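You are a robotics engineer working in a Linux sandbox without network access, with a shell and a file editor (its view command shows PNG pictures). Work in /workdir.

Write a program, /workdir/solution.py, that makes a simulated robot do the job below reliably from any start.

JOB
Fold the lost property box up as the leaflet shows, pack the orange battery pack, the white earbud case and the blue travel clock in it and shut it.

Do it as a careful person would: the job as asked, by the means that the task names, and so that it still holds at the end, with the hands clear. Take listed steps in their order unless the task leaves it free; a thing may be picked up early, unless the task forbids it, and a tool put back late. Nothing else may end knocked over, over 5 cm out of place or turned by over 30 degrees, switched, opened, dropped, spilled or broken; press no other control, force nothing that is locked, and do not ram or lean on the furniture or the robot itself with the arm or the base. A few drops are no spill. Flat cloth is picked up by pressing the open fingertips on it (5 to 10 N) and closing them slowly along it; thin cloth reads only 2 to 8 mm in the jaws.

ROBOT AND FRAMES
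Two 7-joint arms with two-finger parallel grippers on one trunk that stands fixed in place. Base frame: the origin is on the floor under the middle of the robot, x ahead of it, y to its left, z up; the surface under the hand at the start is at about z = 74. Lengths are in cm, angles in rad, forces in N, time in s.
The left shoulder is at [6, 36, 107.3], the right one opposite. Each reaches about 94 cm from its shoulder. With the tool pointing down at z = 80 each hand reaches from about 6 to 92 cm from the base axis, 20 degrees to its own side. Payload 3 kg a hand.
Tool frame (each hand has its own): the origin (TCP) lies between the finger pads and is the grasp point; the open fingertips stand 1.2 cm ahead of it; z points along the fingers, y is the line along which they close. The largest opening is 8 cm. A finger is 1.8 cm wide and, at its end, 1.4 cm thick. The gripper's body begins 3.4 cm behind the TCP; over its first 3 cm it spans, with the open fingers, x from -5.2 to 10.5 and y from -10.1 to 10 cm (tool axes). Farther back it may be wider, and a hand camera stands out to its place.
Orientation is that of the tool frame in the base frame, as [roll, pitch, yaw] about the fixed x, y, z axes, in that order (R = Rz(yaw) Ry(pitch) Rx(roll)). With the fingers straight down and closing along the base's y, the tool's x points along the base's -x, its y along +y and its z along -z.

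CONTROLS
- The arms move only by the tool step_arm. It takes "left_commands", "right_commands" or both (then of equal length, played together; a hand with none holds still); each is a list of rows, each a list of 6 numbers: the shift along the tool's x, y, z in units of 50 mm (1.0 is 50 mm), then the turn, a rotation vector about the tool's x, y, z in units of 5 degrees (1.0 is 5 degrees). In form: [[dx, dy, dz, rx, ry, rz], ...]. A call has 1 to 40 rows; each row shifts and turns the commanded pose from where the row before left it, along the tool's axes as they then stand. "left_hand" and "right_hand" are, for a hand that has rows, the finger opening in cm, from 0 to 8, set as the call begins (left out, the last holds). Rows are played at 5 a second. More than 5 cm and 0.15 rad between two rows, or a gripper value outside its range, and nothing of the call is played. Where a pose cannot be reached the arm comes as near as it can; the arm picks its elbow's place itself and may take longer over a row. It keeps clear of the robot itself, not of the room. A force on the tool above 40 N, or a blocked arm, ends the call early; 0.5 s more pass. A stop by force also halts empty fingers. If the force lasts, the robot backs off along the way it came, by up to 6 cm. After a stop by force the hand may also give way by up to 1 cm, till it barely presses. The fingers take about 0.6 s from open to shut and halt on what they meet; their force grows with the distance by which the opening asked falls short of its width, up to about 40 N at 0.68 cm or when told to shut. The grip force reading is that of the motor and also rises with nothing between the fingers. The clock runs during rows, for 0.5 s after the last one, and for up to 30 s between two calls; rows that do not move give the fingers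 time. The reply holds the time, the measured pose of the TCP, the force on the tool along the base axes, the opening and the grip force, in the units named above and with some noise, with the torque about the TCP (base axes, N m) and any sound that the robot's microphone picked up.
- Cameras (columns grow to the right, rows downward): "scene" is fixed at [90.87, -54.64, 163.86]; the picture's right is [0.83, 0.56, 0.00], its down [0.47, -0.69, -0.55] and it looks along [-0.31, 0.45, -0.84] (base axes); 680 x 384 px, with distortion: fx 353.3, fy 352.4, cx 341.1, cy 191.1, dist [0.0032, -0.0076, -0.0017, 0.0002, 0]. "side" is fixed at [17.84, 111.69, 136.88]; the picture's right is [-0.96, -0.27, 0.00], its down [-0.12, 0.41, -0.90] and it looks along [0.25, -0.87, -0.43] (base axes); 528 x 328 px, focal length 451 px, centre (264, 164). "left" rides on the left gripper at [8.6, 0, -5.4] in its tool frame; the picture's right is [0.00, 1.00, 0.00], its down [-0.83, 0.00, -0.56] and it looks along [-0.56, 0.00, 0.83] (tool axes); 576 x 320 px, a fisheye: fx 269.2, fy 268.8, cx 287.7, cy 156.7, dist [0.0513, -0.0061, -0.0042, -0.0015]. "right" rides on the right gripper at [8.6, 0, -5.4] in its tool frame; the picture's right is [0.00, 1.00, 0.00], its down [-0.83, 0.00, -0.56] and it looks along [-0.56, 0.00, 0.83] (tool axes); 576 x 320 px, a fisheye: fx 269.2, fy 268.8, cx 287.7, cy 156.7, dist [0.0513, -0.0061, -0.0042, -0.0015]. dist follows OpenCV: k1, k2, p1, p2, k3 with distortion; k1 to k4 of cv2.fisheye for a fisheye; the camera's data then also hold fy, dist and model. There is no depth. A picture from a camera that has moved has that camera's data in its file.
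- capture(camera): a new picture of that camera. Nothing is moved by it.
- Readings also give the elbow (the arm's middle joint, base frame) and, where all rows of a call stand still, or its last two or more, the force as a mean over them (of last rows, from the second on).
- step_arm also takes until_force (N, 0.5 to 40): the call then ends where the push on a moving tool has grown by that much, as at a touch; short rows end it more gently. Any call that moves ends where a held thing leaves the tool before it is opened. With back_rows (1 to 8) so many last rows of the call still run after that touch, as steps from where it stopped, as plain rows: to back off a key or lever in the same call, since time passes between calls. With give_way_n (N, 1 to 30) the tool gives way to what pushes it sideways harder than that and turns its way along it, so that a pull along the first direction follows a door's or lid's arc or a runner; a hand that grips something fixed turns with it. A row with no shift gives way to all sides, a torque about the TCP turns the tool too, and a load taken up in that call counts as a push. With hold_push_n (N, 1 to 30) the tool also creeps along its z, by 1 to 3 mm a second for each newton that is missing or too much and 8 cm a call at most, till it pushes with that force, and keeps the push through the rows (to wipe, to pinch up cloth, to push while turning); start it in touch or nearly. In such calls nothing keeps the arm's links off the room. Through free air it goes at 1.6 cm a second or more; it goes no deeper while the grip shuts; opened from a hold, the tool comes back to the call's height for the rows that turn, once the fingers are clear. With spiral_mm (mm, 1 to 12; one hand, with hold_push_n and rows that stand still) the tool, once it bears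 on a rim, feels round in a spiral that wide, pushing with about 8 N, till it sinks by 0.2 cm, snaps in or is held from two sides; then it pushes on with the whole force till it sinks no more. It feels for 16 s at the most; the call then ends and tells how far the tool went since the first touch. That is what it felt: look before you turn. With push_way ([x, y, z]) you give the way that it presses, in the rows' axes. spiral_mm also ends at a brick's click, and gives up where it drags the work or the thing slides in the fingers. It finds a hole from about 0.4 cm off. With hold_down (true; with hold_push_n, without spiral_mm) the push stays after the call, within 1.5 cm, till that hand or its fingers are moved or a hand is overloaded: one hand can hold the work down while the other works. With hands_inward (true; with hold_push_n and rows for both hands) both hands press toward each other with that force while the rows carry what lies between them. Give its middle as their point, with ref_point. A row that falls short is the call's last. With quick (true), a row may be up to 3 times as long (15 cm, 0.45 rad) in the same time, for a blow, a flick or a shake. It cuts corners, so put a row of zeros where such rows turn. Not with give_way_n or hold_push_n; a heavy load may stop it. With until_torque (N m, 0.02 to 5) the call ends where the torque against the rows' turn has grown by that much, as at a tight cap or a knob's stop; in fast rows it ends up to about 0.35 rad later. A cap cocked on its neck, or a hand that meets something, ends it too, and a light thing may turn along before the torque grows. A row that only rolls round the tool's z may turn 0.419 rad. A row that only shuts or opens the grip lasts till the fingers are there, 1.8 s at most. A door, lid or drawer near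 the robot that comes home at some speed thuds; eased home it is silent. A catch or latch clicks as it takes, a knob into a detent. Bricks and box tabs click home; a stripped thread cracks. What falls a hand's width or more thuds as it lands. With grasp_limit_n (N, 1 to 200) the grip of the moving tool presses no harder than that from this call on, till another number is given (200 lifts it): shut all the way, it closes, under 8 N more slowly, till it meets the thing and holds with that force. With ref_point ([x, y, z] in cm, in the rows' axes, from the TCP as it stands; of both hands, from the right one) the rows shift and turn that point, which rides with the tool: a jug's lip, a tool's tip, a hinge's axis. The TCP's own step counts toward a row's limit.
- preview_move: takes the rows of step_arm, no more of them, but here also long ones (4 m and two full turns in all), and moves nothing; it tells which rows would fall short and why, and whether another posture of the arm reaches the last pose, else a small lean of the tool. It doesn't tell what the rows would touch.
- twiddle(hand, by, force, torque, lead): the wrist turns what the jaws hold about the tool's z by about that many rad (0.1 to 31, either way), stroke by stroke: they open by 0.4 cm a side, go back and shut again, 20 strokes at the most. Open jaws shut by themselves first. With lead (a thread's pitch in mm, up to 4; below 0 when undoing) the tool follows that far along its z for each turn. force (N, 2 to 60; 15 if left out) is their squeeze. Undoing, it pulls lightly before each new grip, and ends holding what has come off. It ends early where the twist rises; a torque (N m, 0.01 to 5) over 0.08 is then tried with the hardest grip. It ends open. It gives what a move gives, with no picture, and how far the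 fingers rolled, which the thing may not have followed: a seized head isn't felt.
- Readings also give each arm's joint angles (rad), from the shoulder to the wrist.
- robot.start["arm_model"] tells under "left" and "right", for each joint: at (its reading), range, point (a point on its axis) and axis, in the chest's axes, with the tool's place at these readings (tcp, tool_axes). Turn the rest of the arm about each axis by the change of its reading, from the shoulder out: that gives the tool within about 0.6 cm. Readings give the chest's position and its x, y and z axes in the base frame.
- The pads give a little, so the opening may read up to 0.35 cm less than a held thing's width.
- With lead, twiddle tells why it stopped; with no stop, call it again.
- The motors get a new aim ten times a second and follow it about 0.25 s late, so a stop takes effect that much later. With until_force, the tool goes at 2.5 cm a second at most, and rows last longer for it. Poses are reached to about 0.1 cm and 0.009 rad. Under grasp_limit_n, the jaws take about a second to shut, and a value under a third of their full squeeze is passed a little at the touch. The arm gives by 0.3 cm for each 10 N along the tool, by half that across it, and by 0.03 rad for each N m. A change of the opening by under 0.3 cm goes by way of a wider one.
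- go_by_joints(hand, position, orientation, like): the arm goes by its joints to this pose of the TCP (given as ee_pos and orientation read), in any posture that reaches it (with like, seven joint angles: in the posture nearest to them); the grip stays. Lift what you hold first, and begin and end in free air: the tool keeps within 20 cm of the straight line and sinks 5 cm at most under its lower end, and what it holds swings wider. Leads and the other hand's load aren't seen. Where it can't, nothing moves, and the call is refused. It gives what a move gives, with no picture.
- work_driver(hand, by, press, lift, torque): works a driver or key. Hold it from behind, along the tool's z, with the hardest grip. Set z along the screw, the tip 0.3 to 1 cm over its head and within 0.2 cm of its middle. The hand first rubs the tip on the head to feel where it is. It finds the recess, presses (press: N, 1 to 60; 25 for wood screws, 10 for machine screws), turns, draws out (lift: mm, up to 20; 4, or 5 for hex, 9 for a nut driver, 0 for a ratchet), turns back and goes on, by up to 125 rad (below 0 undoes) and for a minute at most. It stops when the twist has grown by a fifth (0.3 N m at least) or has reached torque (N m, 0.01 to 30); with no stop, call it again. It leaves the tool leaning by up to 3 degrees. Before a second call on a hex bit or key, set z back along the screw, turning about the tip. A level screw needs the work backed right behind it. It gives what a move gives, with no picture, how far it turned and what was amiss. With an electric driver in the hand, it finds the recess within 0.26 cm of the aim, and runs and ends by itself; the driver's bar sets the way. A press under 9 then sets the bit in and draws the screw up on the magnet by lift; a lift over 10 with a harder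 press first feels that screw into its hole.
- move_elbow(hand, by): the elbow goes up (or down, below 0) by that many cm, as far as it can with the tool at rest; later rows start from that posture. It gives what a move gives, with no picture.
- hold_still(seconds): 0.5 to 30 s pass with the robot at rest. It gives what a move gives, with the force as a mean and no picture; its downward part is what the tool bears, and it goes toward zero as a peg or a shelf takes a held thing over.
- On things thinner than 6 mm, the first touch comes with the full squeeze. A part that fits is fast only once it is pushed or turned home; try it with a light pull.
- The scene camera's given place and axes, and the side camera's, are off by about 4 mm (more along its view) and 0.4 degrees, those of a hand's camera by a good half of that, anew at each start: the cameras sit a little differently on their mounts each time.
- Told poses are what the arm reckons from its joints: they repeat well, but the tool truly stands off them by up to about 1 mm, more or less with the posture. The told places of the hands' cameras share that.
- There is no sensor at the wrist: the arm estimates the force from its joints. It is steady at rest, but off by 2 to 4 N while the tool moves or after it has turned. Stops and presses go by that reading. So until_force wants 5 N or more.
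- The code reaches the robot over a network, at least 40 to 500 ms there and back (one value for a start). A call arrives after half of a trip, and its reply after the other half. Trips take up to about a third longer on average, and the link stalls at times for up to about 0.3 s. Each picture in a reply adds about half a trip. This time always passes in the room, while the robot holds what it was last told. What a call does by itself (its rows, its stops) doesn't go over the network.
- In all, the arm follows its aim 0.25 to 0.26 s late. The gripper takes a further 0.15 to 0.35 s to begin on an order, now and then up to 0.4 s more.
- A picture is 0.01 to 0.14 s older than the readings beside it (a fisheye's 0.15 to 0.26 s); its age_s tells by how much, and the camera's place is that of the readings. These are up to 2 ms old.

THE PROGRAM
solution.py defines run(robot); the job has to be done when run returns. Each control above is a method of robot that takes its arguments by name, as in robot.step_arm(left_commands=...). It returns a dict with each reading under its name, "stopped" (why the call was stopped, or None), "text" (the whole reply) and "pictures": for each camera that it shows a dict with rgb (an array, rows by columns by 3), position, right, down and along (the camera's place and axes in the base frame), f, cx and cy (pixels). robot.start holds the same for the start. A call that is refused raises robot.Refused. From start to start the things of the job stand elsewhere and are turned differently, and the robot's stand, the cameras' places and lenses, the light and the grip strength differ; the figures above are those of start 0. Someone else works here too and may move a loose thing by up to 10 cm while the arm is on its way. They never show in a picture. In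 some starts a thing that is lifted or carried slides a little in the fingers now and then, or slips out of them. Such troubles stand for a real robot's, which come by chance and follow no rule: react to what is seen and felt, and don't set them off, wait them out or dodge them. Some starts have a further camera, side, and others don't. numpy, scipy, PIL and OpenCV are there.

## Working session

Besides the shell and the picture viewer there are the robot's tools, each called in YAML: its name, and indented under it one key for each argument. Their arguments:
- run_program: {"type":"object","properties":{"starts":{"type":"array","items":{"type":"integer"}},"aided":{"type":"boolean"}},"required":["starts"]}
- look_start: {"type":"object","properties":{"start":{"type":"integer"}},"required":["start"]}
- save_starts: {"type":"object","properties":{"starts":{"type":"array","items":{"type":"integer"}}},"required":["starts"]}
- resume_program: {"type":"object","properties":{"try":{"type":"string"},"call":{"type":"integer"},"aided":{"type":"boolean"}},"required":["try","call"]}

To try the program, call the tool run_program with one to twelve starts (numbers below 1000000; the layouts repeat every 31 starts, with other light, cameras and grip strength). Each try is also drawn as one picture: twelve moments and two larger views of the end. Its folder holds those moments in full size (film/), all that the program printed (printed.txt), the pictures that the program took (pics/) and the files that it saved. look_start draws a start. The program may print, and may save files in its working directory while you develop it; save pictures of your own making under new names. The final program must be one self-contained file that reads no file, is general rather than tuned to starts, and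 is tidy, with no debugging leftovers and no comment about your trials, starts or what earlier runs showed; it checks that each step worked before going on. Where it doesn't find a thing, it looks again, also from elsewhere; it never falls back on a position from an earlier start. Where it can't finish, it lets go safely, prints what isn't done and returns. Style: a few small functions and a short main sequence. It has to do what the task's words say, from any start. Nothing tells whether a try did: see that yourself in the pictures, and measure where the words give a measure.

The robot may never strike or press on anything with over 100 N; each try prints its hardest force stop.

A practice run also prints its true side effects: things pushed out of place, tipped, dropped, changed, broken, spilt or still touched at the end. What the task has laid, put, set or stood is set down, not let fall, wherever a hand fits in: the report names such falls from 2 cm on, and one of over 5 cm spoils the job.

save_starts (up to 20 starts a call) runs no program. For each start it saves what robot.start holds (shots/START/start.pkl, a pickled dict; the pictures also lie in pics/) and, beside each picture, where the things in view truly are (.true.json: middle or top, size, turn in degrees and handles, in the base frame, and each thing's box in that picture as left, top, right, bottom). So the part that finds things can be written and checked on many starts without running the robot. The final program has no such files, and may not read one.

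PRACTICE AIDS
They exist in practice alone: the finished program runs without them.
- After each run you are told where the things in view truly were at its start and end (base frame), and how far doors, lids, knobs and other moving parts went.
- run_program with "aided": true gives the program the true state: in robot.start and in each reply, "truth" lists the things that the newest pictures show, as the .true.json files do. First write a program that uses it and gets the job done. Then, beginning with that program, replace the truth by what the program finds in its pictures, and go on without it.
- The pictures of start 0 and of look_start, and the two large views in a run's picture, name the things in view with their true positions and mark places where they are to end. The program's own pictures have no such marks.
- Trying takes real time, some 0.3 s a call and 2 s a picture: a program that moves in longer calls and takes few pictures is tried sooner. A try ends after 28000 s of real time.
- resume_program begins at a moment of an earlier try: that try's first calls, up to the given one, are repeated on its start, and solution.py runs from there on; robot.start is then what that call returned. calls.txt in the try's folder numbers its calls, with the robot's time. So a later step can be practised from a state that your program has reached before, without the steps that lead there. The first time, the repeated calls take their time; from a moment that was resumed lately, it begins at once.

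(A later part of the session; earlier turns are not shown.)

```bash
cd /workdir; ls dev runs tmp; cat dev/lib0.py
```

```text
dev:
cam.py
d.sh
dry.py
e1.py
e1_front.py
e1_lid.py
lib0.py
mont.py
search.py
steps.py
steps_old.py

runs:
003_start0
004_start0
005_start0
006_start0
007_start0
008_start0
009_start0
010_start0
011_start0
012_start0
013_start0
014_start0
015_start0
016_start0
017_start0
018_start0
019_start0
020_start0
021_start0
022_start0
023_start0
024_start0
025_start0
026_start0
027_start0

tmp:
a.png
all0.png
all1.png
all2.png
c.py
d1.txt
d2.txt
m.py
s0_left.png
s0_right.png
s0_scene.png
s0_side.png
s1.py
import numpy as np, cv2, math, time, pickle
from scipy.spatial.transform import Rotation as Rot

def V(*a): return np.array(a, float)
def unit(v): v=np.asarray(v,float); return v/np.linalg.norm(v)
def rot(axis, deg): return Rot.from_rotvec(unit(axis)*math.radians(deg)).as_matrix()
X,Y,Z=np.eye(3)
DOWN=np.diag([-1.,1,-1])
def frame(z,y):
    z=unit(z); y=unit(y-z*np.dot(y,z)); return np.column_stack([np.cross(y,z),y,z])

np.set_printoptions(suppress=True,linewidth=200)
HANDS=('left','right'); DRY=False; QUIET=False; HIDE=[]
def line(a,b,step=3.0,turn=7.0,n=None):
    rv=Rot.from_matrix(a[1].T@b[1]).as_rotvec()
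    n=n or max(1,math.ceil(np.linalg.norm(b[0]-a[0])/step),math.ceil(math.degrees(np.linalg.norm(rv))/turn))
    return [(a[0]+(b[0]-a[0])*k/n, a[1]@Rot.from_rotvec(rv*k/n).as_matrix()) for k in range(1,n+1)]
def to_rows(start,path):
    p,R=start; out=[]
    for q,S in path:
        out.append([float(v) for v in np.r_[R.T@(q-p)/5, Rot.from_matrix(R.T@S).as_rotvec()/math.radians(5)]])
        p,R=q,S
    return out
class Bot:
    def __init__(s, robot):
        s.r=robot; s.last=robot.start; s.n=0; s.truth=robot.start.get('truth')
        if 'left_ee_pos' not in s.last: s.call('hold_still',seconds=0.5)
        s.cmd={h:s.pose(h) for h in HANDS}
    def pose(s,h):
        return V(*s.last[h+'_ee_pos']), Rot.from_euler('xyz',s.last[h+'_orientation']).as_matrix()
    def force(s,h): return V(*s.last[h+'_wrist_force'])
    def call(s,name,**kw):
        r=getattr(s.r,name)(**kw); s.n+=1
        if 'left_ee_pos' in r: s.last=r
        if 'truth' in r: s.truth=r['truth']
        return r
    def play(s,paths,grip=None,keep=False,**kw):
        n=max(len(p) for p in paths.values())
        paths={h:p+[p[-1]]*(n-len(p)) for h,p in paths.items()}
        for i in range(0,n,40):
            a={h+'_commands':to_rows(s.cmd[h],p[i:i+40]) for h,p in paths.items()}
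            if grip is not None:
                for h in paths: a[h+'_hand']=grip[h] if isinstance(grip,dict) else grip
            r=s.call('step_arm',**a,**kw)
            extra=[l for l in r['text'].split('\n') if l and not l.startswith(('time','left_','right_','chest','left joints allow','right joints allow'))]
            extra=[l for l in extra if 'touch' not in l and 'as much as was asked' not in l and 'stops so far' not in l]
            if extra and not QUIET: print(f'  !![{s.n}]',' | '.join(extra)[:260])
            if 'out of reach' in r['text']: print('   q',r['left_joint angles'],r['right_joint angles']); raise SystemExit
            bad=bool(r['stopped'])
            for h,p in paths.items():
                s.cmd[h]=p[i:i+40][-1]
                if not bad and 'hold_push_n' not in kw and np.linalg.norm(s.cmd[h][0]-s.pose(h)[0])>1.3: print('  !! short',h,(s.cmd[h][0]-s.pose(h)[0]).round(1))
                if bad or not (keep or i+40<n): s.cmd[h]=s.pose(h)
            if bad: break
        return r
    def way(s,h,*poses,step=3.0,turn=7.0):
        a=s.cmd[h]; out=[]
        for q in poses:
            if not isinstance(q,tuple): q=(np.asarray(q,float),a[1])
            seg=line(a,q,step,turn)
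            prev=seg[-2] if len(seg)>1 else a
            if np.linalg.norm(prev[0]-q[0])>1.2:
                f=line(prev,q,n=10); seg=seg[:-1]+[f[5],f[8],f[9]]
            out+=seg; a=q
        return out
    def go(s,h,*poses,grip=None,step=3.0,turn=7.0,**kw):
        return s.play({h:s.way(h,*poses,step=step,turn=turn)},grip,**kw)
    def grip(s,h,w,n=4,**kw): return s.play({h:[s.cmd[h]]*n},w,**kw)
    def cap(s,c):
        return s.call('capture',camera=c)['pictures'][c]

class Box:
    def __init__(s,o,ev):
        s.o=V(o[0],o[1],74.0); s.v=unit(V(ev[0],ev[1],0)); s.u=np.cross(s.v,Z)*np.sign(s.v[1]); s.M=np.column_stack([s.u,s.v,Z])
        s.F,s.K=HANDS if s.v[1]>0 else HANDS[::-1]; s.m=np.sign(s.v[1])
    def P(s,u,v,h): return s.o+s.M@V(u,v,h)
    def D(s,u,v,h): return s.M@V(u,v,h)
    def inv(s,p): return s.M.T@(np.asarray(p)-s.o)
    def R(s,cam=180,lu=0,lv=0):
        z=-unit(s.D(tan(lu),tan(lv),1)); x=s.D(cos(cam),sin(cam),0); x=unit(x-z*(x@z))
        return np.column_stack([x,np.cross(z,x),z])
    def T(s,u,v,h,R,loc=(0,0,1.2)): return (s.P(u,v,h)-R@(V(*loc)*V(1,s.m,1)),R)
def sin(a): return math.sin(math.radians(a))
def cos(a): return math.cos(math.radians(a))
def tan(a): return math.tan(math.radians(a))
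def true_box(truth):
    t={x['name']:x for x in truth}
    b=t['lost property box']; a=math.radians(b['yaw'])
    return Box(b['centre'],V(math.sin(a),-math.cos(a),0))
SHORT={'left side':'S+','right side':'S-','left front ear':'Ef+','right front ear':'Ef-','left back ear':'Eb+','right back ear':'Eb-','front wall':'FW','wall top':'WT','inner wall':'IW','back wall':'BW','lid':'LID','lid flap':'FL','left lid wing':'W+','right lid wing':'W-'}
def angles(r):
    out=[]
    for x in r.get('truth') or []:
        if 'now' in x and abs(x['now'])>1.5 and SHORT[x['name'][18:]] not in HIDE: out.append(f"{SHORT[x['name'][18:]]}={x['now']:.0f}")
        if x['name']=='lost property box': out.append(f"box={x['centre'][0]},{x['centre'][1]},{x['yaw']:.0f}"+(f",z{x['centre'][2]},t{x.get('tilt')}" if x.get('tilt') else ''))
    return ' '.join(sorted(out))
def show(b,B,h,tag=''):
    if DRY: return
    r=b.last; o='left' if h=='right' else 'right'
    print(f"[{b.n}] {tag} {h[0]} p={B.inv(b.pose(h)[0]).round(2)} F={(B.M.T@b.force(h)).round(1)} w={r[h+'_gripper_width']} oF={(B.M.T@b.force(o)).round().astype(int)} {angles({'truth':b.truth})}")
def tip_pose(point,R,local):
    return (np.asarray(point)-R@np.asarray(local,float),R)
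```

```bash
cd /workdir; cat dev/steps.py; cat dev/e1_front.py; cat dev/e1_lid.py; cat dev/d.sh
```

```text
def tbox(b):
    if DRY: return b.B
    for c in (None,'scene','side'):
        if c: b.cap(c)
        t={x['name'][18:]:x for x in b.truth if x['name'].startswith('lost')}
        if '' in t: break
    c=V(*t['']['centre']); a=math.radians(t['']['yaw']); ev=V(math.sin(a),-math.cos(a),0)
    return Box(c,ev)
def still(b,h,n): return [b.cmd[h]]*n
def wait(b,s): b.call('hold_still',seconds=s)
def hold(b,B,h,u,v,R,force=25):
    b.go(h,raised(b,h),B.T(u,v,9,R),grip=0)
    b.go(h,B.T(u,v,1.0,R))
    b.play({h:still(b,h,4)},hold_push_n=force,hold_down=True,push_way=list(R.T@-Z))
def raised(b,h,height=9):
    p,R=b.cmd[h]; return (V(p[0],p[1],max(p[2],74+height)),R)
def rest(b,B,hands=None):
    hands=hands or HANDS
    b.play({h:b.way(h,raised(b,h),B.T(2,27 if h==B.F else -27,14,B.R())) for h in hands})
def drag(b,B,T):
    spots={B.F:(2,11),B.K:(2,-22)}
    b.play({h:b.way(h,B.T(*s,6,B.R()),B.T(*s,0.8,B.R())) for h,s in spots.items()},grip=0)
    a0=math.atan2(B.v[1],B.v[0]); a1=math.atan2(T.v[1],T.v[0])
    n=int(max(np.linalg.norm(B.P(*s,0)-T.P(*s,0)) for s in spots.values())/0.8)+2
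    paths={h:[] for h in spots}
    b.play({h:b.way(h,B.T(*s,-0.1,B.R()),step=0.1) for h,s in spots.items()},keep=True)
    for k in list(np.linspace(0,1,n)):
        a=a0+(a1-a0)*k; C=Box(B.o+(T.o-B.o)*k,(math.cos(a),math.sin(a)))
        for h,s in spots.items(): paths[h].append(C.T(*s,-0.1,C.R()))
    b.play(paths,keep=True); show(b,T,'left','dragged')
    b.play({h:b.way(h,b.cmd[h][0]+Z*3) for h in spots})
    b.B=T
def tr(b,name,key='now'):
    return next((x[key] for x in b.truth if x['name'].endswith(name)),np.nan)
class Edge:
    """A panel's hinge point, its outward direction and the tool that works on it."""
    def __init__(s,B,u,v,out,length,cam,lv=0):
        s.lv=lv; s.B=B; s.u,s.v=u,v; s.e=V(cos(out),sin(out)); s.L=length; s.cam=cam
        s.loc=V(-0.9*cos(out-cam),0,1.2)
    def P(s,d,h,lean=0,shift=0):
        q=V(s.u,s.v)+s.e*d+V(-s.e[1],s.e[0])*shift
        return s.B.T(*q,h,s.B.R(s.cam,*(s.e*lean+(0,s.lv))),s.loc)
    def arc(s,t,r,lean=0,shift=0): return s.P(r*cos(t)+0.1*sin(t),0.1+r*sin(t)-0.1*cos(t),lean,shift)
def under(b,h,E,lean=25):
    L=E.L
    b.go(h,raised(b,h),E.P(L+1.5,9,lean),E.P(L+1.5,-2.3,lean),E.P(L-0.8,-2.3,lean),grip=0)
def plain(B,v=0): return Box(B.P(0,v,0),B.v*B.m)
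def reverse_lift(b,W,half,L,wf,wn,top):
    b.play({'left':b.way('left',raised(b,'left'),W.T(-10,wn+10,13,W.R(90))),'right':b.way('right',raised(b,'right'),W.T(10,wf-6,11,W.R(230)))})
    E=Edge(W,half,wn,180,2*half+L,0); under(b,'left',E); r=E.L-0.8
    hold(b,W,'right',half+L/2+0.1,wf,W.R(250,lu=10,lv=-8))
    ts=np.linspace(-4,top,14)
    b.go('left',*[E.arc(t,r,25) for t in ts]); wait(b,3); show(b,W,'left','reverse')
    b.go('left',*[E.arc(t,r,25) for t in ts[::-1][:10]],E.P(E.L+3,2,25))
    b.go('right',b.cmd['right'][0]+Z*2.5,step=0.3)
    b.play({h:b.way(h,raised(b,h)) for h in HANDS}); show(b,W,'left','free')
def crease(b,h,E,over,shift=0,scoop=False):
    L=E.L; P=lambda d,z: E.P(d,z,10*np.clip(1-d/(L-1.3),0,1),shift)
    arc=lambda t,r=L-1.2: P(r*cos(t)+0.1*sin(t),0.1+r*sin(t)-0.1*cos(t))
    if scoop:
        under(b,h,E)
        b.go(h,*[E.arc(t,L-0.8-0.4*max(t,0)/90,25-15*max(t,0)/90,shift*max(t,0)/90) for t in np.arange(-15,91,15)],step=1.5)
    else:
        b.go(h,raised(b,h),P(L+0.8,9),P(L+0.8,0.45),grip=0)
        b.go(h,*[P((L-0.1)*cos(t),max(0.45,L*sin(t)-1.1)) for t in np.arange(15,86,10)],step=1.5)
    b.go(h,*[arc(t) for t in np.linspace(90,over,9)],step=1.0)
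    wait(b,5); show(b,E.B,h,'over')
    b.go(h,*[arc(t) for t in np.linspace(over,70,7)],P(L-1.3,L-1),P(L-1.3,9),step=1.5); show(b,E.B,h,'   free')
def fold_side(b,B,s,over=160):
    W=plain(B); K,F=HANDS[::s]
    b.play({F:b.way(F,raised(b,F),W.T(15*s,-11*s,11,W.R(90+90*s))),K:b.way(K,raised(b,K),W.T(-7*s,12*s,11,W.R(180-90*s)))})
    hold(b,W,K,-7*s,6*s,W.R(180-90*s,lu=12*s,lv=13*s))
    crease(b,F,Edge(W,9.6*s,-7.3*s,90-90*s,5.2,90+90*s,-3*s),over,0,s<0)
    b.play({F:b.way(F,W.T(3+9*s,-20*s,12,W.R(135+45*s))),K:b.way(K,raised(b,K),W.T(-4*s,16*s,12,W.R()))})
def pinch_side(b,B,h,s,v,tilt=5):
    R=B.R(90 if v>0 else 270,lu=tilt*s,lv=22*np.sign(v))
    P=lambda z: B.T(s*(9.6+(z-0.1)*tan(tilt)),v,z,R)
    b.go(h,raised(b,h),P(9),grip=4.5); b.go(h,P(3.2))
    b.grip(h,0,5)
def let_go(b,h,w=4):
    b.grip(h,w,4); b.go(h,raised(b,h,10))
def ear(b,B,su,sv,over=142,keep=False):
    h,o=(B.F,B.K) if sv>0 else (B.K,B.F)
    def xy(t,n,a=4.0):
        return su*(9.85-a*sin(t)+n*cos(t)), sv*(8.23-0.2+a*cos(t)+n*sin(t))
    cam=180-sv*70; R=B.R(cam,lv=10*sv)
    sup=lambda t: 0.1+0.9*abs((x:=cos(cam)*su*cos(t)+sin(cam)*sv*sin(t)))+1.8*math.sqrt(max(0,1-x*x))
    b.go(h,raised(b,h),B.T(*xy(0,4),9,R),grip=0)
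    pinch_side(b,B,o,su,-5.8*sv)
    b.go(h,B.T(*xy(0,4),3,R))
    b.go(h,*[B.T(*xy(t,sup(t)),3,R) for t in np.linspace(0,over,13)],step=1.2)
    wait(b,5)
    b.go(h,*[B.T(*xy(t,sup(t)+0.3),3,R) for t in np.linspace(over,55,7)],step=1.5)
    b.go(h,raised(b,h))
    let_go(b,o)
    show(b,B,h,'   ear')
def turned(pose,point,axis,deg):
    Q=rot(axis,deg); return (point+Q@(pose[0]-point),Q@pose[1])
def tilt_path(b,B,h,s,deg):
    base=b.cmd[h]; axis=np.cross(B.u*s,Z)
    return [turned(base,B.P(-9.6*s,0,0),axis,t) for t in np.linspace(0,deg,8)]
def front_wall(b,B):
    F,K=B.F,B.K; E=Edge(B,7,8.45,90,10.65,90); L=E.L
    b.go(F,raised(b,F),E.P(L+3,10,28),E.P(L+3,2.6,28),grip=0)
    pinch_side(b,B,K,1,-5.8,0)
    up=tilt_path(b,B,K,1,18); b.play({K:up}); b.cap('side'); show(b,B,K,'tilted')
    b.go(F,E.P(L-1.2,2.6,28))
    b.play({K:up[::-1]}); show(b,B,F,'scooped')
    b.go(F,*[E.arc(t,9.75-0.5*t/90,28-10*t/90) for t in np.arange(22,93,7)],step=1.5)
    wait(b,3); show(b,B,F,'up')
    b.go(F,E.P(9,9,10),step=1.5); show(b,B,F,'free')
def roll(b,B):
    F=B.F
    P=lambda v,z,l,w: B.T(-1,v,z,B.R(lv=l),(0,(w-0.4)/2,1.2))
    b.go(F,B.T(4,21,13,B.R(90)),P(26,11,20,5.6),P(26,3.3,43,5.6),grip=5.6)
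    for q in ((18,3.3,43),(15,4.6,43),(12,4.8,43),(10,4.5,43),(8.65,4.2,43),(8.65,3.9,31),(8.65,3.6,20)):
        b.go(F,P(*q,5.6),step=1.0,turn=4)
    b.cap('side')
    for q in ((8.65,3.1,15,5.1),(8.65,2.6,10,4.6),(8.65,2.2,7,4.0),(8.65,1.9,5,3.4),(8.65,1.9,2,2.6),(8.6,1.9,0,1.8),(8.6,1.9,0,1.1)):
        b.play({F:line(b.cmd[F],P(*q),n=3)+[P(*q)]},q[3],grasp_limit_n=25)
    b.grip(F,0); show(b,B,F,'shut'); pass
    let_go(b,F,3); show(b,B,F,'free')
def move_box(b,B,T,hands,up=0.15):
    a=math.degrees(math.atan2(np.cross(B.v,T.v)[2],B.v@T.v))
    n=int(max(np.linalg.norm(T.o-B.o)/2,abs(a)/2))+2
    def at(h,k):
        p,R=turned(b.cmd[h],B.o,Z,a*k); return p+(T.o-B.o)*k+Z*up*min(1,5*k,5-5*k),R
    b.play({h:[at(h,(1-cos(180*k/n))/2) for k in range(1,n+1)] for h in hands}); b.B=T
def pinch_front(b,B,u=4):
    F=B.F; R=B.R()
    b.go(F,raised(b,F),B.T(u,8.2,9,R),grip=4); b.go(F,B.T(u,8.2,3,R)); b.grip(F,0,5,grasp_limit_n=200)
def back_wall(b,B):
    F,K=B.F,B.K; E=Edge(B,4,-8.45,270,25.95,270); L=E.L
    b.go(K,raised(b,K,12),E.P(L+3,12,28),E.P(L+3,2.6,28),grip=0)
    up=tilt_path(b,B,F,1,18); b.play({F:up}); b.cap('scene'); show(b,B,F,'tilted')
    b.go(K,E.P(L-1.2,2.6,28))
    b.play({F:up[::-1]}); show(b,B,K,'scooped')
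    arc=lambda t: E.arc(t,L-1.3-1.2*(t/90),28+14*t/90)
    b.go(K,*[arc(t) for t in np.linspace(10,98,10)],step=2); wait(b,2); look(b); show(b,B,K,'raised')
    b.go(K,*[arc(t) for t in np.linspace(98,25,8)],E.P(30,11,35),E.P(30,26,30),step=2); look(b); show(b,B,K,'free')
def flap(b,B,a0=48):
    K=B.K
    def P(a,beta,r=2.8):
        return B.T(0,-8.45-21.35*cos(a)-r*cos(a+beta),0.1+21.35*sin(a)+r*sin(a+beta),B.R(lv=a+beta-90))
    b.go(K,P(a0,0,8),grip=8); b.go(K,P(a0,0)); b.grip(K,0,5); look(b); show(b,B,K,'pinched')
    b.go(K,*[P(a0+(2-a0)*k,120*k) for k in np.linspace(0,1,12)]); wait(b,5); look(b); show(b,B,K,'over')
    b.go(K,*[P(2,t) for t in (105,90,75)]); b.grip(K,5); b.go(K,P(2,75,9),raised(b,K,14)); look(b); show(b,B,K,'free')
def wings(b,B,over=160):
    reverse_lift(b,plain(B,-23.45),9.2,4.5,-2,2,39)
    W=plain(tbox(b),-23.45)
    b.play({'right':b.way('right',W.T(15,-8,12,W.R())),'left':b.way('left',raised(b,'left',12),W.T(-12,8,12,W.R(100)))})
    hold(b,W,'left',-8,3.7,W.R(150,-15,-4))
    crease(b,'right',Edge(W,9.2,-2.8,0,4.5,180,-5),over)
    b.play({'right':b.way('right',W.T(12,-10,13,W.R(260))),'left':b.way('left',raised(b,'left',12),W.T(-15,8,12,W.R(60)))})
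    W=plain(tbox(b),-23.45)
    hold(b,W,'right',6.2,-3.4,W.R(340,0,-1.5))
    crease(b,'left',Edge(W,-9.2,2.8,180,4.5,0,9),over,0,True)
    b.play({'right':b.way('right',raised(b,'right',12),W.T(6,-18,14,W.R(240))),'left':b.way('left',raised(b,'left',12),W.T(-4,18,14,W.R(90)))})
def look(b):
    if DRY: return
    t={}
    for c in ('side','scene'):
        b.cap(c); t.update({x['name']:x for x in b.truth})
    b.truth=list(t.values())
def run(robot,B=None,edge=36):
    b=Bot(robot); b.B=B; B=tbox(b)
    y0=-1-0.25*(edge-35)
    T=Box((edge+10.5,y0),Y*B.m)
    for k in range(3):
        drag(b,B,T); B=tbox(b)
        if np.linalg.norm(B.o-T.o)<0.8: break
    rest(b,B)
    reverse_lift(b,plain(B),9.6,5.2,-7,3,35); B=tbox(b)
    for s in (-1,1):
        fold_side(b,B,s); B=tbox(b)
    for su,sv in ((1,-1),(-1,-1),(-1,1),(1,1)):
        ear(b,B,su,sv,147 if sv>0 else 163); B=tbox(b)
    front_wall(b,B); B=tbox(b)
    roll(b,B)
    let_go(b,B.K); show(b,B,B.K,'all free')
    HIDE.extend(['Ef+','Ef-','FW','IW','WT','S+','S-'])
    rest(b,B,[B.K]); B=tbox(b)
    T=Box((edge+10.5,y0+23.45*B.m),Y*B.m)
    pinch_front(b,B); move_box(b,B,T,[B.F]); B=tbox(b); show(b,B,B.F,'moved')
    back_wall(b,B)
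    flap(b,B)
    let_go(b,B.F); B=tbox(b); show(b,B,B.F,'let go')
    wings(b,B)
    b.cap('side'); b.cap('scene')
def run(robot,B=None,edge=36):
    b=Bot(robot); b.B=B; B=tbox(b)
    HIDE.extend(['Ef+','Ef-','FW','IW','WT','S+','S-','Eb+','Eb-'])
    back_wall(b,B)
    flap(b,B,42)
    let_go(b,B.F); B=tbox(b); look(b); show(b,B,B.F,'let go')
    wings(b,B)
    look(b); show(b,B,B.F,'end')
#!/bin/bash
cd /workdir; cat dev/lib0.py dev/steps.py dev/e1.py > solution.py
one(){ python3 - $1 <<'PY'
import sys; sys.path.insert(0,'dev'); sys.path.insert(0,'.')
import dry, solution as S
S.DRY=True; m=1
for edge in (int(sys.argv[1]),):
    print('edge',edge,'m',m); S.run(dry.Fake(edge),S.Box((edge+9,4),S.Y*m),edge)
PY
}
one 35 > tmp/d1.txt 2>&1 & one 53 > tmp/d2.txt 2>&1; wait; cat tmp/d1.txt tmp/d2.txt
```

```bash
cd /workdir; cat dev/dry.py; cat dev/search.py; cat tmp/s1.py; cat dev/cam.py; cat dev/mont.py
```

```text
"""Fake robot: replays rows through IK and reports reach, joint margins and arm-arm clearance."""
import numpy as np, pickle, math
from scipy.spatial.transform import Rotation as Rot
S0=pickle.load(open('/workdir/shots/0/start.pkl','rb'))
NULL=0.003; LINK=2.5
CH=np.array([0,0,107.29])
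class Arm:
    def __init__(s,h):
        m=S0['arm_model'][h]; s.at=np.array(m['at']); s.lim=np.array(m['range']); s.pt=np.array(m['point'])+CH
        s.ax=np.array(m['axis']); s.ax/=np.linalg.norm(s.ax,axis=1)[:,None]
        s.tcp=np.array(m['tcp'])+CH; s.R0=Rot.from_matrix(np.array(m['tool_axes']).T).as_matrix(); s.q=s.at.copy()
        s.pref=np.array([0,0.2,0,2.0,0,0.9,0])
    def fk(s,q):
        R=np.eye(3); t=np.zeros(3); P=[];A=[]
        Rs=Rot.from_rotvec(s.ax*(q-s.at)[:,None]).as_matrix()
        for i in range(7):
            P.append(R@s.pt[i]+t); A.append(R@s.ax[i])
            t=t+R@(s.pt[i]-Rs[i]@s.pt[i]); R=R@Rs[i]
        return R@s.tcp+t,R@s.R0,np.array(P),np.array(A)
    def ik(s,p,R,iters=25):
        q=s.q.copy()
        for it in range(iters):
            x,Q,P,A=s.fk(q)
            e=np.r_[(p-x)/30,Rot.from_matrix(R@Q.T).as_rotvec()]
            if it>2 and np.linalg.norm(e)<5e-4: break
            J=np.vstack([np.cross(A,x-P).T/30,A.T])
            Ji=J.T@np.linalg.inv(J@J.T+1e-3*np.eye(6))
            lo=np.maximum(0,0.4-(q-s.lim[:,0])); hi=np.maximum(0,0.4-(s.lim[:,1]-q))
            g=(NULL*np.array([0,0,-q[2],0,-q[4],0,0])+0.5*(lo-hi)) if it<3 else np.zeros(7)
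            q=np.clip(q+np.clip(Ji@e+(np.eye(7)-Ji@J)@g,-.3,.3),s.lim[:,0],s.lim[:,1])
        s.q=q; x,Q,P,A=s.fk(q); s.P=P; s.A=A
        return np.linalg.norm(p-x), np.linalg.norm(Rot.from_matrix(R@Q.T).as_rotvec())
def boxes(w):
    return [((-3.2,-10.2,-12.6),(3.2,10.2,-4.6)),((-2.4,-10.2,-4.6),(2.4,10.2,-3.4)),((-5.6,-2.2,-9.5),(-2,2.2,-4.2)),((6.6,-1.5,-7.4),(10.6,1.5,-3.4)),((3,-.7,-11),(8,.7,-6.5)),
            ((-1,w/2,-3.4),(1,w/2+2,1.2)),((-1,-w/2-2,-3.4),(1,-w/2,1.2))]
_c={}
def pts(w):
    w=round(w,1)
    if w not in _c:
        out=[]
        for lo,hi in boxes(w):
            g=[np.linspace(a,b,max(2,int((b-a)/1.3)+1)) for a,b in zip(lo,hi)]
            G=np.stack(np.meshgrid(*g),-1).reshape(-1,3); out.append(G[(np.isclose(G,lo)|np.isclose(G,hi)).any(1)])
        _c[w]=np.vstack(out)
    return _c[w]
def caps(a,p,R):
    z=R[:,2]; P,A=a.P,a.A; side=-A[5]*np.sign(a.ax[5][1]*a.pt[0][1]); f=A[4]*np.sign(A[4]@(P[4]-P[3])); w=P[4]
    return [(p-z*13,p-z*25,4.8),(p-z*21,w,4.8),(w-side*1,w+side*8.3,4.8),(w+side*8.5,w-f*17+side*5,3.6),(w-f*17,w-f*27,5.8),(w-f*27,P[3],6),(P[3]-A[3]*5,P[3]+A[3]*5,6),(P[3],P[2],6),(P[2],P[0],6.5)]
def links(arms,poses):
    t=np.linspace(0,1,9)[:,None]; S=[]
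    for h in ('left','right'):
        c=caps(arms[h],*poses[h]); S.append((np.vstack([A*(1-t)+B*t for A,B,r in c]),np.repeat([r for A,B,r in c],9)))
    D=np.linalg.norm(S[0][0][:,None]-S[1][0][None],axis=2)-S[0][1][:,None]-S[1][1][None]
    i,j=np.unravel_index(D.argmin(),D.shape); return D.min(),(int(i//9),int(j//9))
def sdf(a,p,R,w,X):
    L=(X-p)@R; d=np.full(len(X),99.)
    for lo,hi in boxes(w):
        e=np.maximum(np.array(lo)-L,L-np.array(hi)); d=np.minimum(d,np.linalg.norm(np.maximum(e,0),axis=1)+np.minimum(e.max(1),0))
    for A,B,r in caps(a,p,R):
        t=np.clip((X-A)@(B-A)/((B-A)@(B-A)),0,1); d=np.minimum(d,np.linalg.norm(X-A-t[:,None]*(B-A),axis=1)-r)
    return d
class Refused(Exception): pass
class Fake:
    Refused=Refused
    def __init__(s,edge=45,start=None,near=2.0,verbose=True):
        st=start or S0
        s.arm={h:Arm(h) for h in ('left','right')}; s.edge=edge; s.n=0; s.near=near; s.tag=''
        s.p={h:(np.array(st[h+'_ee_pos']),Rot.from_euler('xyz',st[h+'_orientation']).as_matrix()) for h in s.arm}
        s.w={h:8.0 for h in s.arm}
        for h in s.arm: s.arm[h].ik(*s.p[h])
        s.start=s.reply()
    def reply(s,stopped=None):
        r={'stopped':stopped,'text':'','pictures':{},'truth':[]}
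        for h,(p,R) in s.p.items():
            r.update({h+'_ee_pos':list(p),h+'_orientation':list(Rot.from_matrix(R).as_euler('xyz')),h+'_wrist_force':[0,0,0],h+'_wrist_torque':[0,0,0],h+'_gripper_width':s.w[h],h+'_grasp_force':0,h+'_joint angles':list(s.arm[h].q)})
        return r
    def clearance(s):
        d=99
        for h,o in (('left','right'),('right','left')):
            p,R=s.p[h]
            d=min(d,sdf(s.arm[o],*s.p[o],s.w[o],pts(s.w[h])@R.T+p).min())
        return d
    def hold_still(s,**k): s.n+=1; return s.reply()
    def capture(s,camera): s.n+=1; return {'pictures':{camera:None},'stopped':None,'text':''}
    def step_arm(s,**k):
        import traceback
        s.n+=1; rows={h:k[h+'_commands'] for h in s.arm if h+'_commands' in k}
        for h in rows:
            if h+'_hand' in k: s.w[h]=k[h+'_hand']
        n=len(next(iter(rows.values()))); assert n<=40
        worst={'links':99,'clear':99,'reach':0,'lim':9,'low':99}; info={}; stopped=None
        for i in range(n):
            for h in rows:
                r=np.array(rows[h][i]); p,R=s.p[h]
                if np.linalg.norm(r[:3])>1.0001 or np.linalg.norm(r[3:])*math.radians(5)>0.15: raise Refused(f'row {i} too long {r.round(2)}')
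                p,R=p+R@r[:3]*5,R@Rot.from_rotvec(r[3:]*math.radians(5)).as_matrix()
                X=pts(s.w[h])@R.T+p; on=X[:,0]>s.edge
                low=X[on,2].min()-74 if on.any() else 99
                if 'hold_push_n' in k and low<2: p=p-np.array([0,0,low-0.2])
                if 'until_force' in k and low<0: p=p-np.array([0,0,low]); stopped='touch'; low=0
                s.p[h]=(p,R); e,a=s.arm[h].ik(p,R); q=s.arm[h].q
                m=np.minimum(q-s.arm[h].lim[:,0],s.arm[h].lim[:,1]-q); m[3]=min(m[3],q[3]-0.5)
                if e+10*a>worst['reach']: worst['reach']=e+10*a; info['reach']=(h,i)
                if m.min()<worst['lim']: worst['lim']=m.min(); info['lim']=(h,i,f'q{m.argmin()+1}={q[m.argmin()]:.2f}')
                if low<worst['low']: worst['low']=low; info['low']=(h,i)
            c,pair=links(s.arm,s.p)
            if c<worst['links']: worst['links']=c; info['links']=(i,pair)
            c=s.clearance()
            if c<worst['clear']: worst['clear']=c; info['clear']=i
            if stopped: break
        msg=[f'{k}={worst[k]:.2f}{info[k] if isinstance(info[k],tuple) else (info[k],)}/{n}' for k,bad in (('links',worst['links']<LINK),('clear',worst['clear']<s.near),('reach',worst['reach']>0.15),('lim',worst['lim']<0.12),('low',worst['low']<-0.6)) if bad]
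        if msg:
            where=[f'{f.name}:{f.lineno}' for f in traceback.extract_stack()[:-1] if f.name not in ('call','play','go','<module>','_play','move')][-2:]
            print(f'DRY[{s.n}]',*where,*msg)
        return s.reply(stopped)
import sys; sys.path.insert(0,'dev'); sys.path.insert(0,'.')
import dry, solution as S, numpy as np
from solution import V,sin,cos
def rect(o,a,b,step=0.5):
    o,a,b=map(np.array,(o,a,b)); na=int(np.linalg.norm(a)/step)+2; nb=int(np.linalg.norm(b)/step)+2
    return (o+np.linspace(0,1,na)[:,None,None]*a+np.linspace(0,1,nb)[None,:,None]*b).reshape(-1,3)
def tray():
    P=[rect((s*9.6,-8.2,0),(0,16.7,0),(0,0,5.3)) for s in (1,-1)]+[rect((-9.5,8.3,0),(19,0,0),(0,0,5.4))]
    P+=[rect((s*9.6,-8.23,0),(-s*5.8,-1.0,0),(0,0,5.2)) for s in (1,-1)]
    return np.vstack(P)
def hand_sdf(p,R,w,X):
    L=(X-p)@R; d=np.full(len(X),99.)
    for lo,hi in dry.boxes(w):
        e=np.maximum(np.array(lo)-L,L-np.array(hi)); d=np.minimum(d,np.linalg.norm(np.maximum(e,0),axis=1)+np.minimum(e.max(1),0))
    return d
def settle(arm,poses):
    a=(arm.tcp,arm.R0); arm.q=arm.at.copy()
    for q in poses:
        for x in S.line(a,q,6,15): e=arm.ik(*x,iters=8)
        a=q
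    e=arm.ik(*q); m=np.minimum(arm.q-arm.lim[:,0],arm.lim[:,1]-arm.q); m[3]=min(m[3],arm.q[3]-0.5)
    return m.min()-e[0]-10*e[1]
import sys; sys.path.insert(0,'dev')
from search import *
rng=np.random.default_rng(0)
def score(s,cam,x,wh):
    hu,hv,hc,hlu,hlv,wv,wlv,wl,y0=x; hh='left' if wh=='right' else 'right'; out=[]
    for edge in (35,53):
        B=S.Box((edge+10.5,y0+(0.25 if (wh=='left')==(s>0) else -0.25)*(edge-35)),S.Y); f=dry.Fake(edge)
        obs=np.vstack([tray(),rect((-8.5,-29.9,0),(17,0,0),(0,-1.5,4.3))]+([rect((9.2,-27.8,0),(0,9,0),(0,0,4.6))] if s<0 else []))+[0,23.45,0]
        obs=obs+B.o
        H=B.T(hu,hv,0.2,B.R(hc,hlu,hlv)); m=settle(f.arm[hh],[B.T(hu,hv,9,B.R((hc+180)/2)),H]); f.p[hh]=H; f.w={'left':0,'right':0}
        out+=[m*10,hand_sdf(*H,0,obs).min()*2+2.5,(dry.pts(0)@H[1].T+H[0])[dry.pts(0)[:,2]<-3,2].min()-73]
        for t in (-25,90,160):
            R=B.R(cam,(wl if t>0 else 25*(s<0))*s,wlv*(t>0)); Wp=B.T(s*(9.2+3.3*cos(t)+(t<0)*3),wv,0.1+3.3*sin(t),R,(0.9*-s*cos(cam),0,1.2))
            m=settle(f.arm[wh],[B.T(s*5,wv,10,B.R(180 if cam==180 else 90 if wh=='left' else 270)),Wp]); f.p[wh]=Wp
            out+=[m*10,f.clearance(),dry.links(f.arm,f.p)[0],hand_sdf(*Wp,0,obs).min()*2+2.5]
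    return min(out),np.round(out,1)
cases=[(-1,0,'left',(6,-4,300,3,-5,2.8,9,15,-2)),(-1,0,'right',(7.5,8,80,3,9,-2.8,-8,15,0)),(-1,180,'right',(7.5,8,80,3,9,-2.8,-8,15,0)),(1,180,'right',(-7.5,8,120,-8,5,-2.8,-5,10,-2))]
s,cam,wh,x=cases[int(sys.argv[1])]; x=np.array(x,float); best=score(s,cam,x,wh)
lo=np.array([-8,-4.8,0,-25,-20,-3,-15,8,-8]); hi=np.array([8,8.7,370,25,20,3,15,25,8])
for it in range(300):
    y=np.clip(x+rng.normal(size=9)*np.array([1,1,15,3,3,.7,3,2,1.5])*(rng.random(9)<0.4),lo,hi); c=score(s,cam,y,wh)
    if c[0]>best[0]: x,best=y,c
print(s,cam,wh,x.round(1),*best)
import numpy as np, cv2, json
def load(path):
    c=json.load(open(path.replace('.png','.json')))
    c={k:(np.array(v) if isinstance(v,list) else v) for k,v in c.items()}
    c['rgb']=cv2.imread(path)[:,:,::-1].copy(); return c
def project(c,P):
    d=np.asarray(P,float)-c['position']
    x,y,z=d@c['right'],d@c['down'],d@c['along']
    k=c.get('dist'); m=c.get('model')
    if m=='fisheye':
        r=np.hypot(x,y)+1e-9; t=np.arctan2(r,z); t2=t*t
        s=t*(1+t2*(k[0]+t2*(k[1]+t2*(k[2]+t2*k[3]))))/r
        u,v=x*s,y*s; ok=t<1.2
    else:
        ok=z>1; zz=np.where(ok,z,1); u,v=x/zz,y/zz
        if k is not None:
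            r2=u*u+v*v; ok=ok&(r2<2); s=1+r2*(k[0]+r2*(k[1]+r2*k[4]))
            u,v=u*s+2*k[2]*u*v+k[3]*(r2+2*u*u), v*s+k[2]*(r2+2*v*v)+2*k[3]*u*v
    U=np.where(ok,c['cx']+c['f']*u,-1e4); W=np.where(ok,c['cy']+c.get('fy',c['f'])*v,-1e4)
    return np.stack([U,W],-1)
def ortho(c,o,ex,ey,xr,yr,res):
    xs=np.arange(xr[0],xr[1],1/res); ys=np.arange(yr[0],yr[1],1/res)
    P=np.asarray(o)+xs[None,:,None]*ex+ys[:,None,None]*ey
    uv=project(c,P).astype(np.float32)
    return cv2.remap(c['rgb'],uv[...,0],uv[...,1],cv2.INTER_CUBIC)
import sys,glob,cv2,numpy as np
# usage: mont.py rundir pattern cols scale [x0 y0 x1 y1]
d,pat,cols,sc=sys.argv[1],sys.argv[2],int(sys.argv[3]),float(sys.argv[4])
if not d.startswith('runs'): d=sorted(glob.glob(f'runs/{d}*'))[-1] if d!='last' else sorted(glob.glob('runs/*'))[-1]
fs=[]
for p in pat.split(','): fs+=[f for f in sorted(glob.glob(f'{d}/{p}.png')) if '000_' not in f]
ims=[]
for f in fs:
    im=cv2.imread(f)
    if len(sys.argv)>5:
        x0,y0,x1,y1=map(int,sys.argv[5:9]); im=im[y0:y1,x0:x1]
    im=np.clip(im*min(2.0,230/np.percentile(im,98)),0,255).astype(np.uint8)
    im=cv2.resize(im,None,fx=sc,fy=sc,interpolation=cv2.INTER_CUBIC)
    cv2.putText(im,f.split('/')[-1][:-4],(3,14),0,.5,(0,255,255),1); ims.append(im)
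H=max(i.shape[0] for i in ims); W=max(i.shape[1] for i in ims)
ims=[cv2.copyMakeBorder(i,0,H-i.shape[0],0,W-i.shape[1],0) for i in ims]
while len(ims)%cols: ims.append(ims[0]*0)
out=np.vstack([np.hstack(ims[i:i+cols]) for i in range(0,len(ims),cols)])
cv2.imwrite('tmp/a.png',out); print(d,len(fs),out.shape)
```

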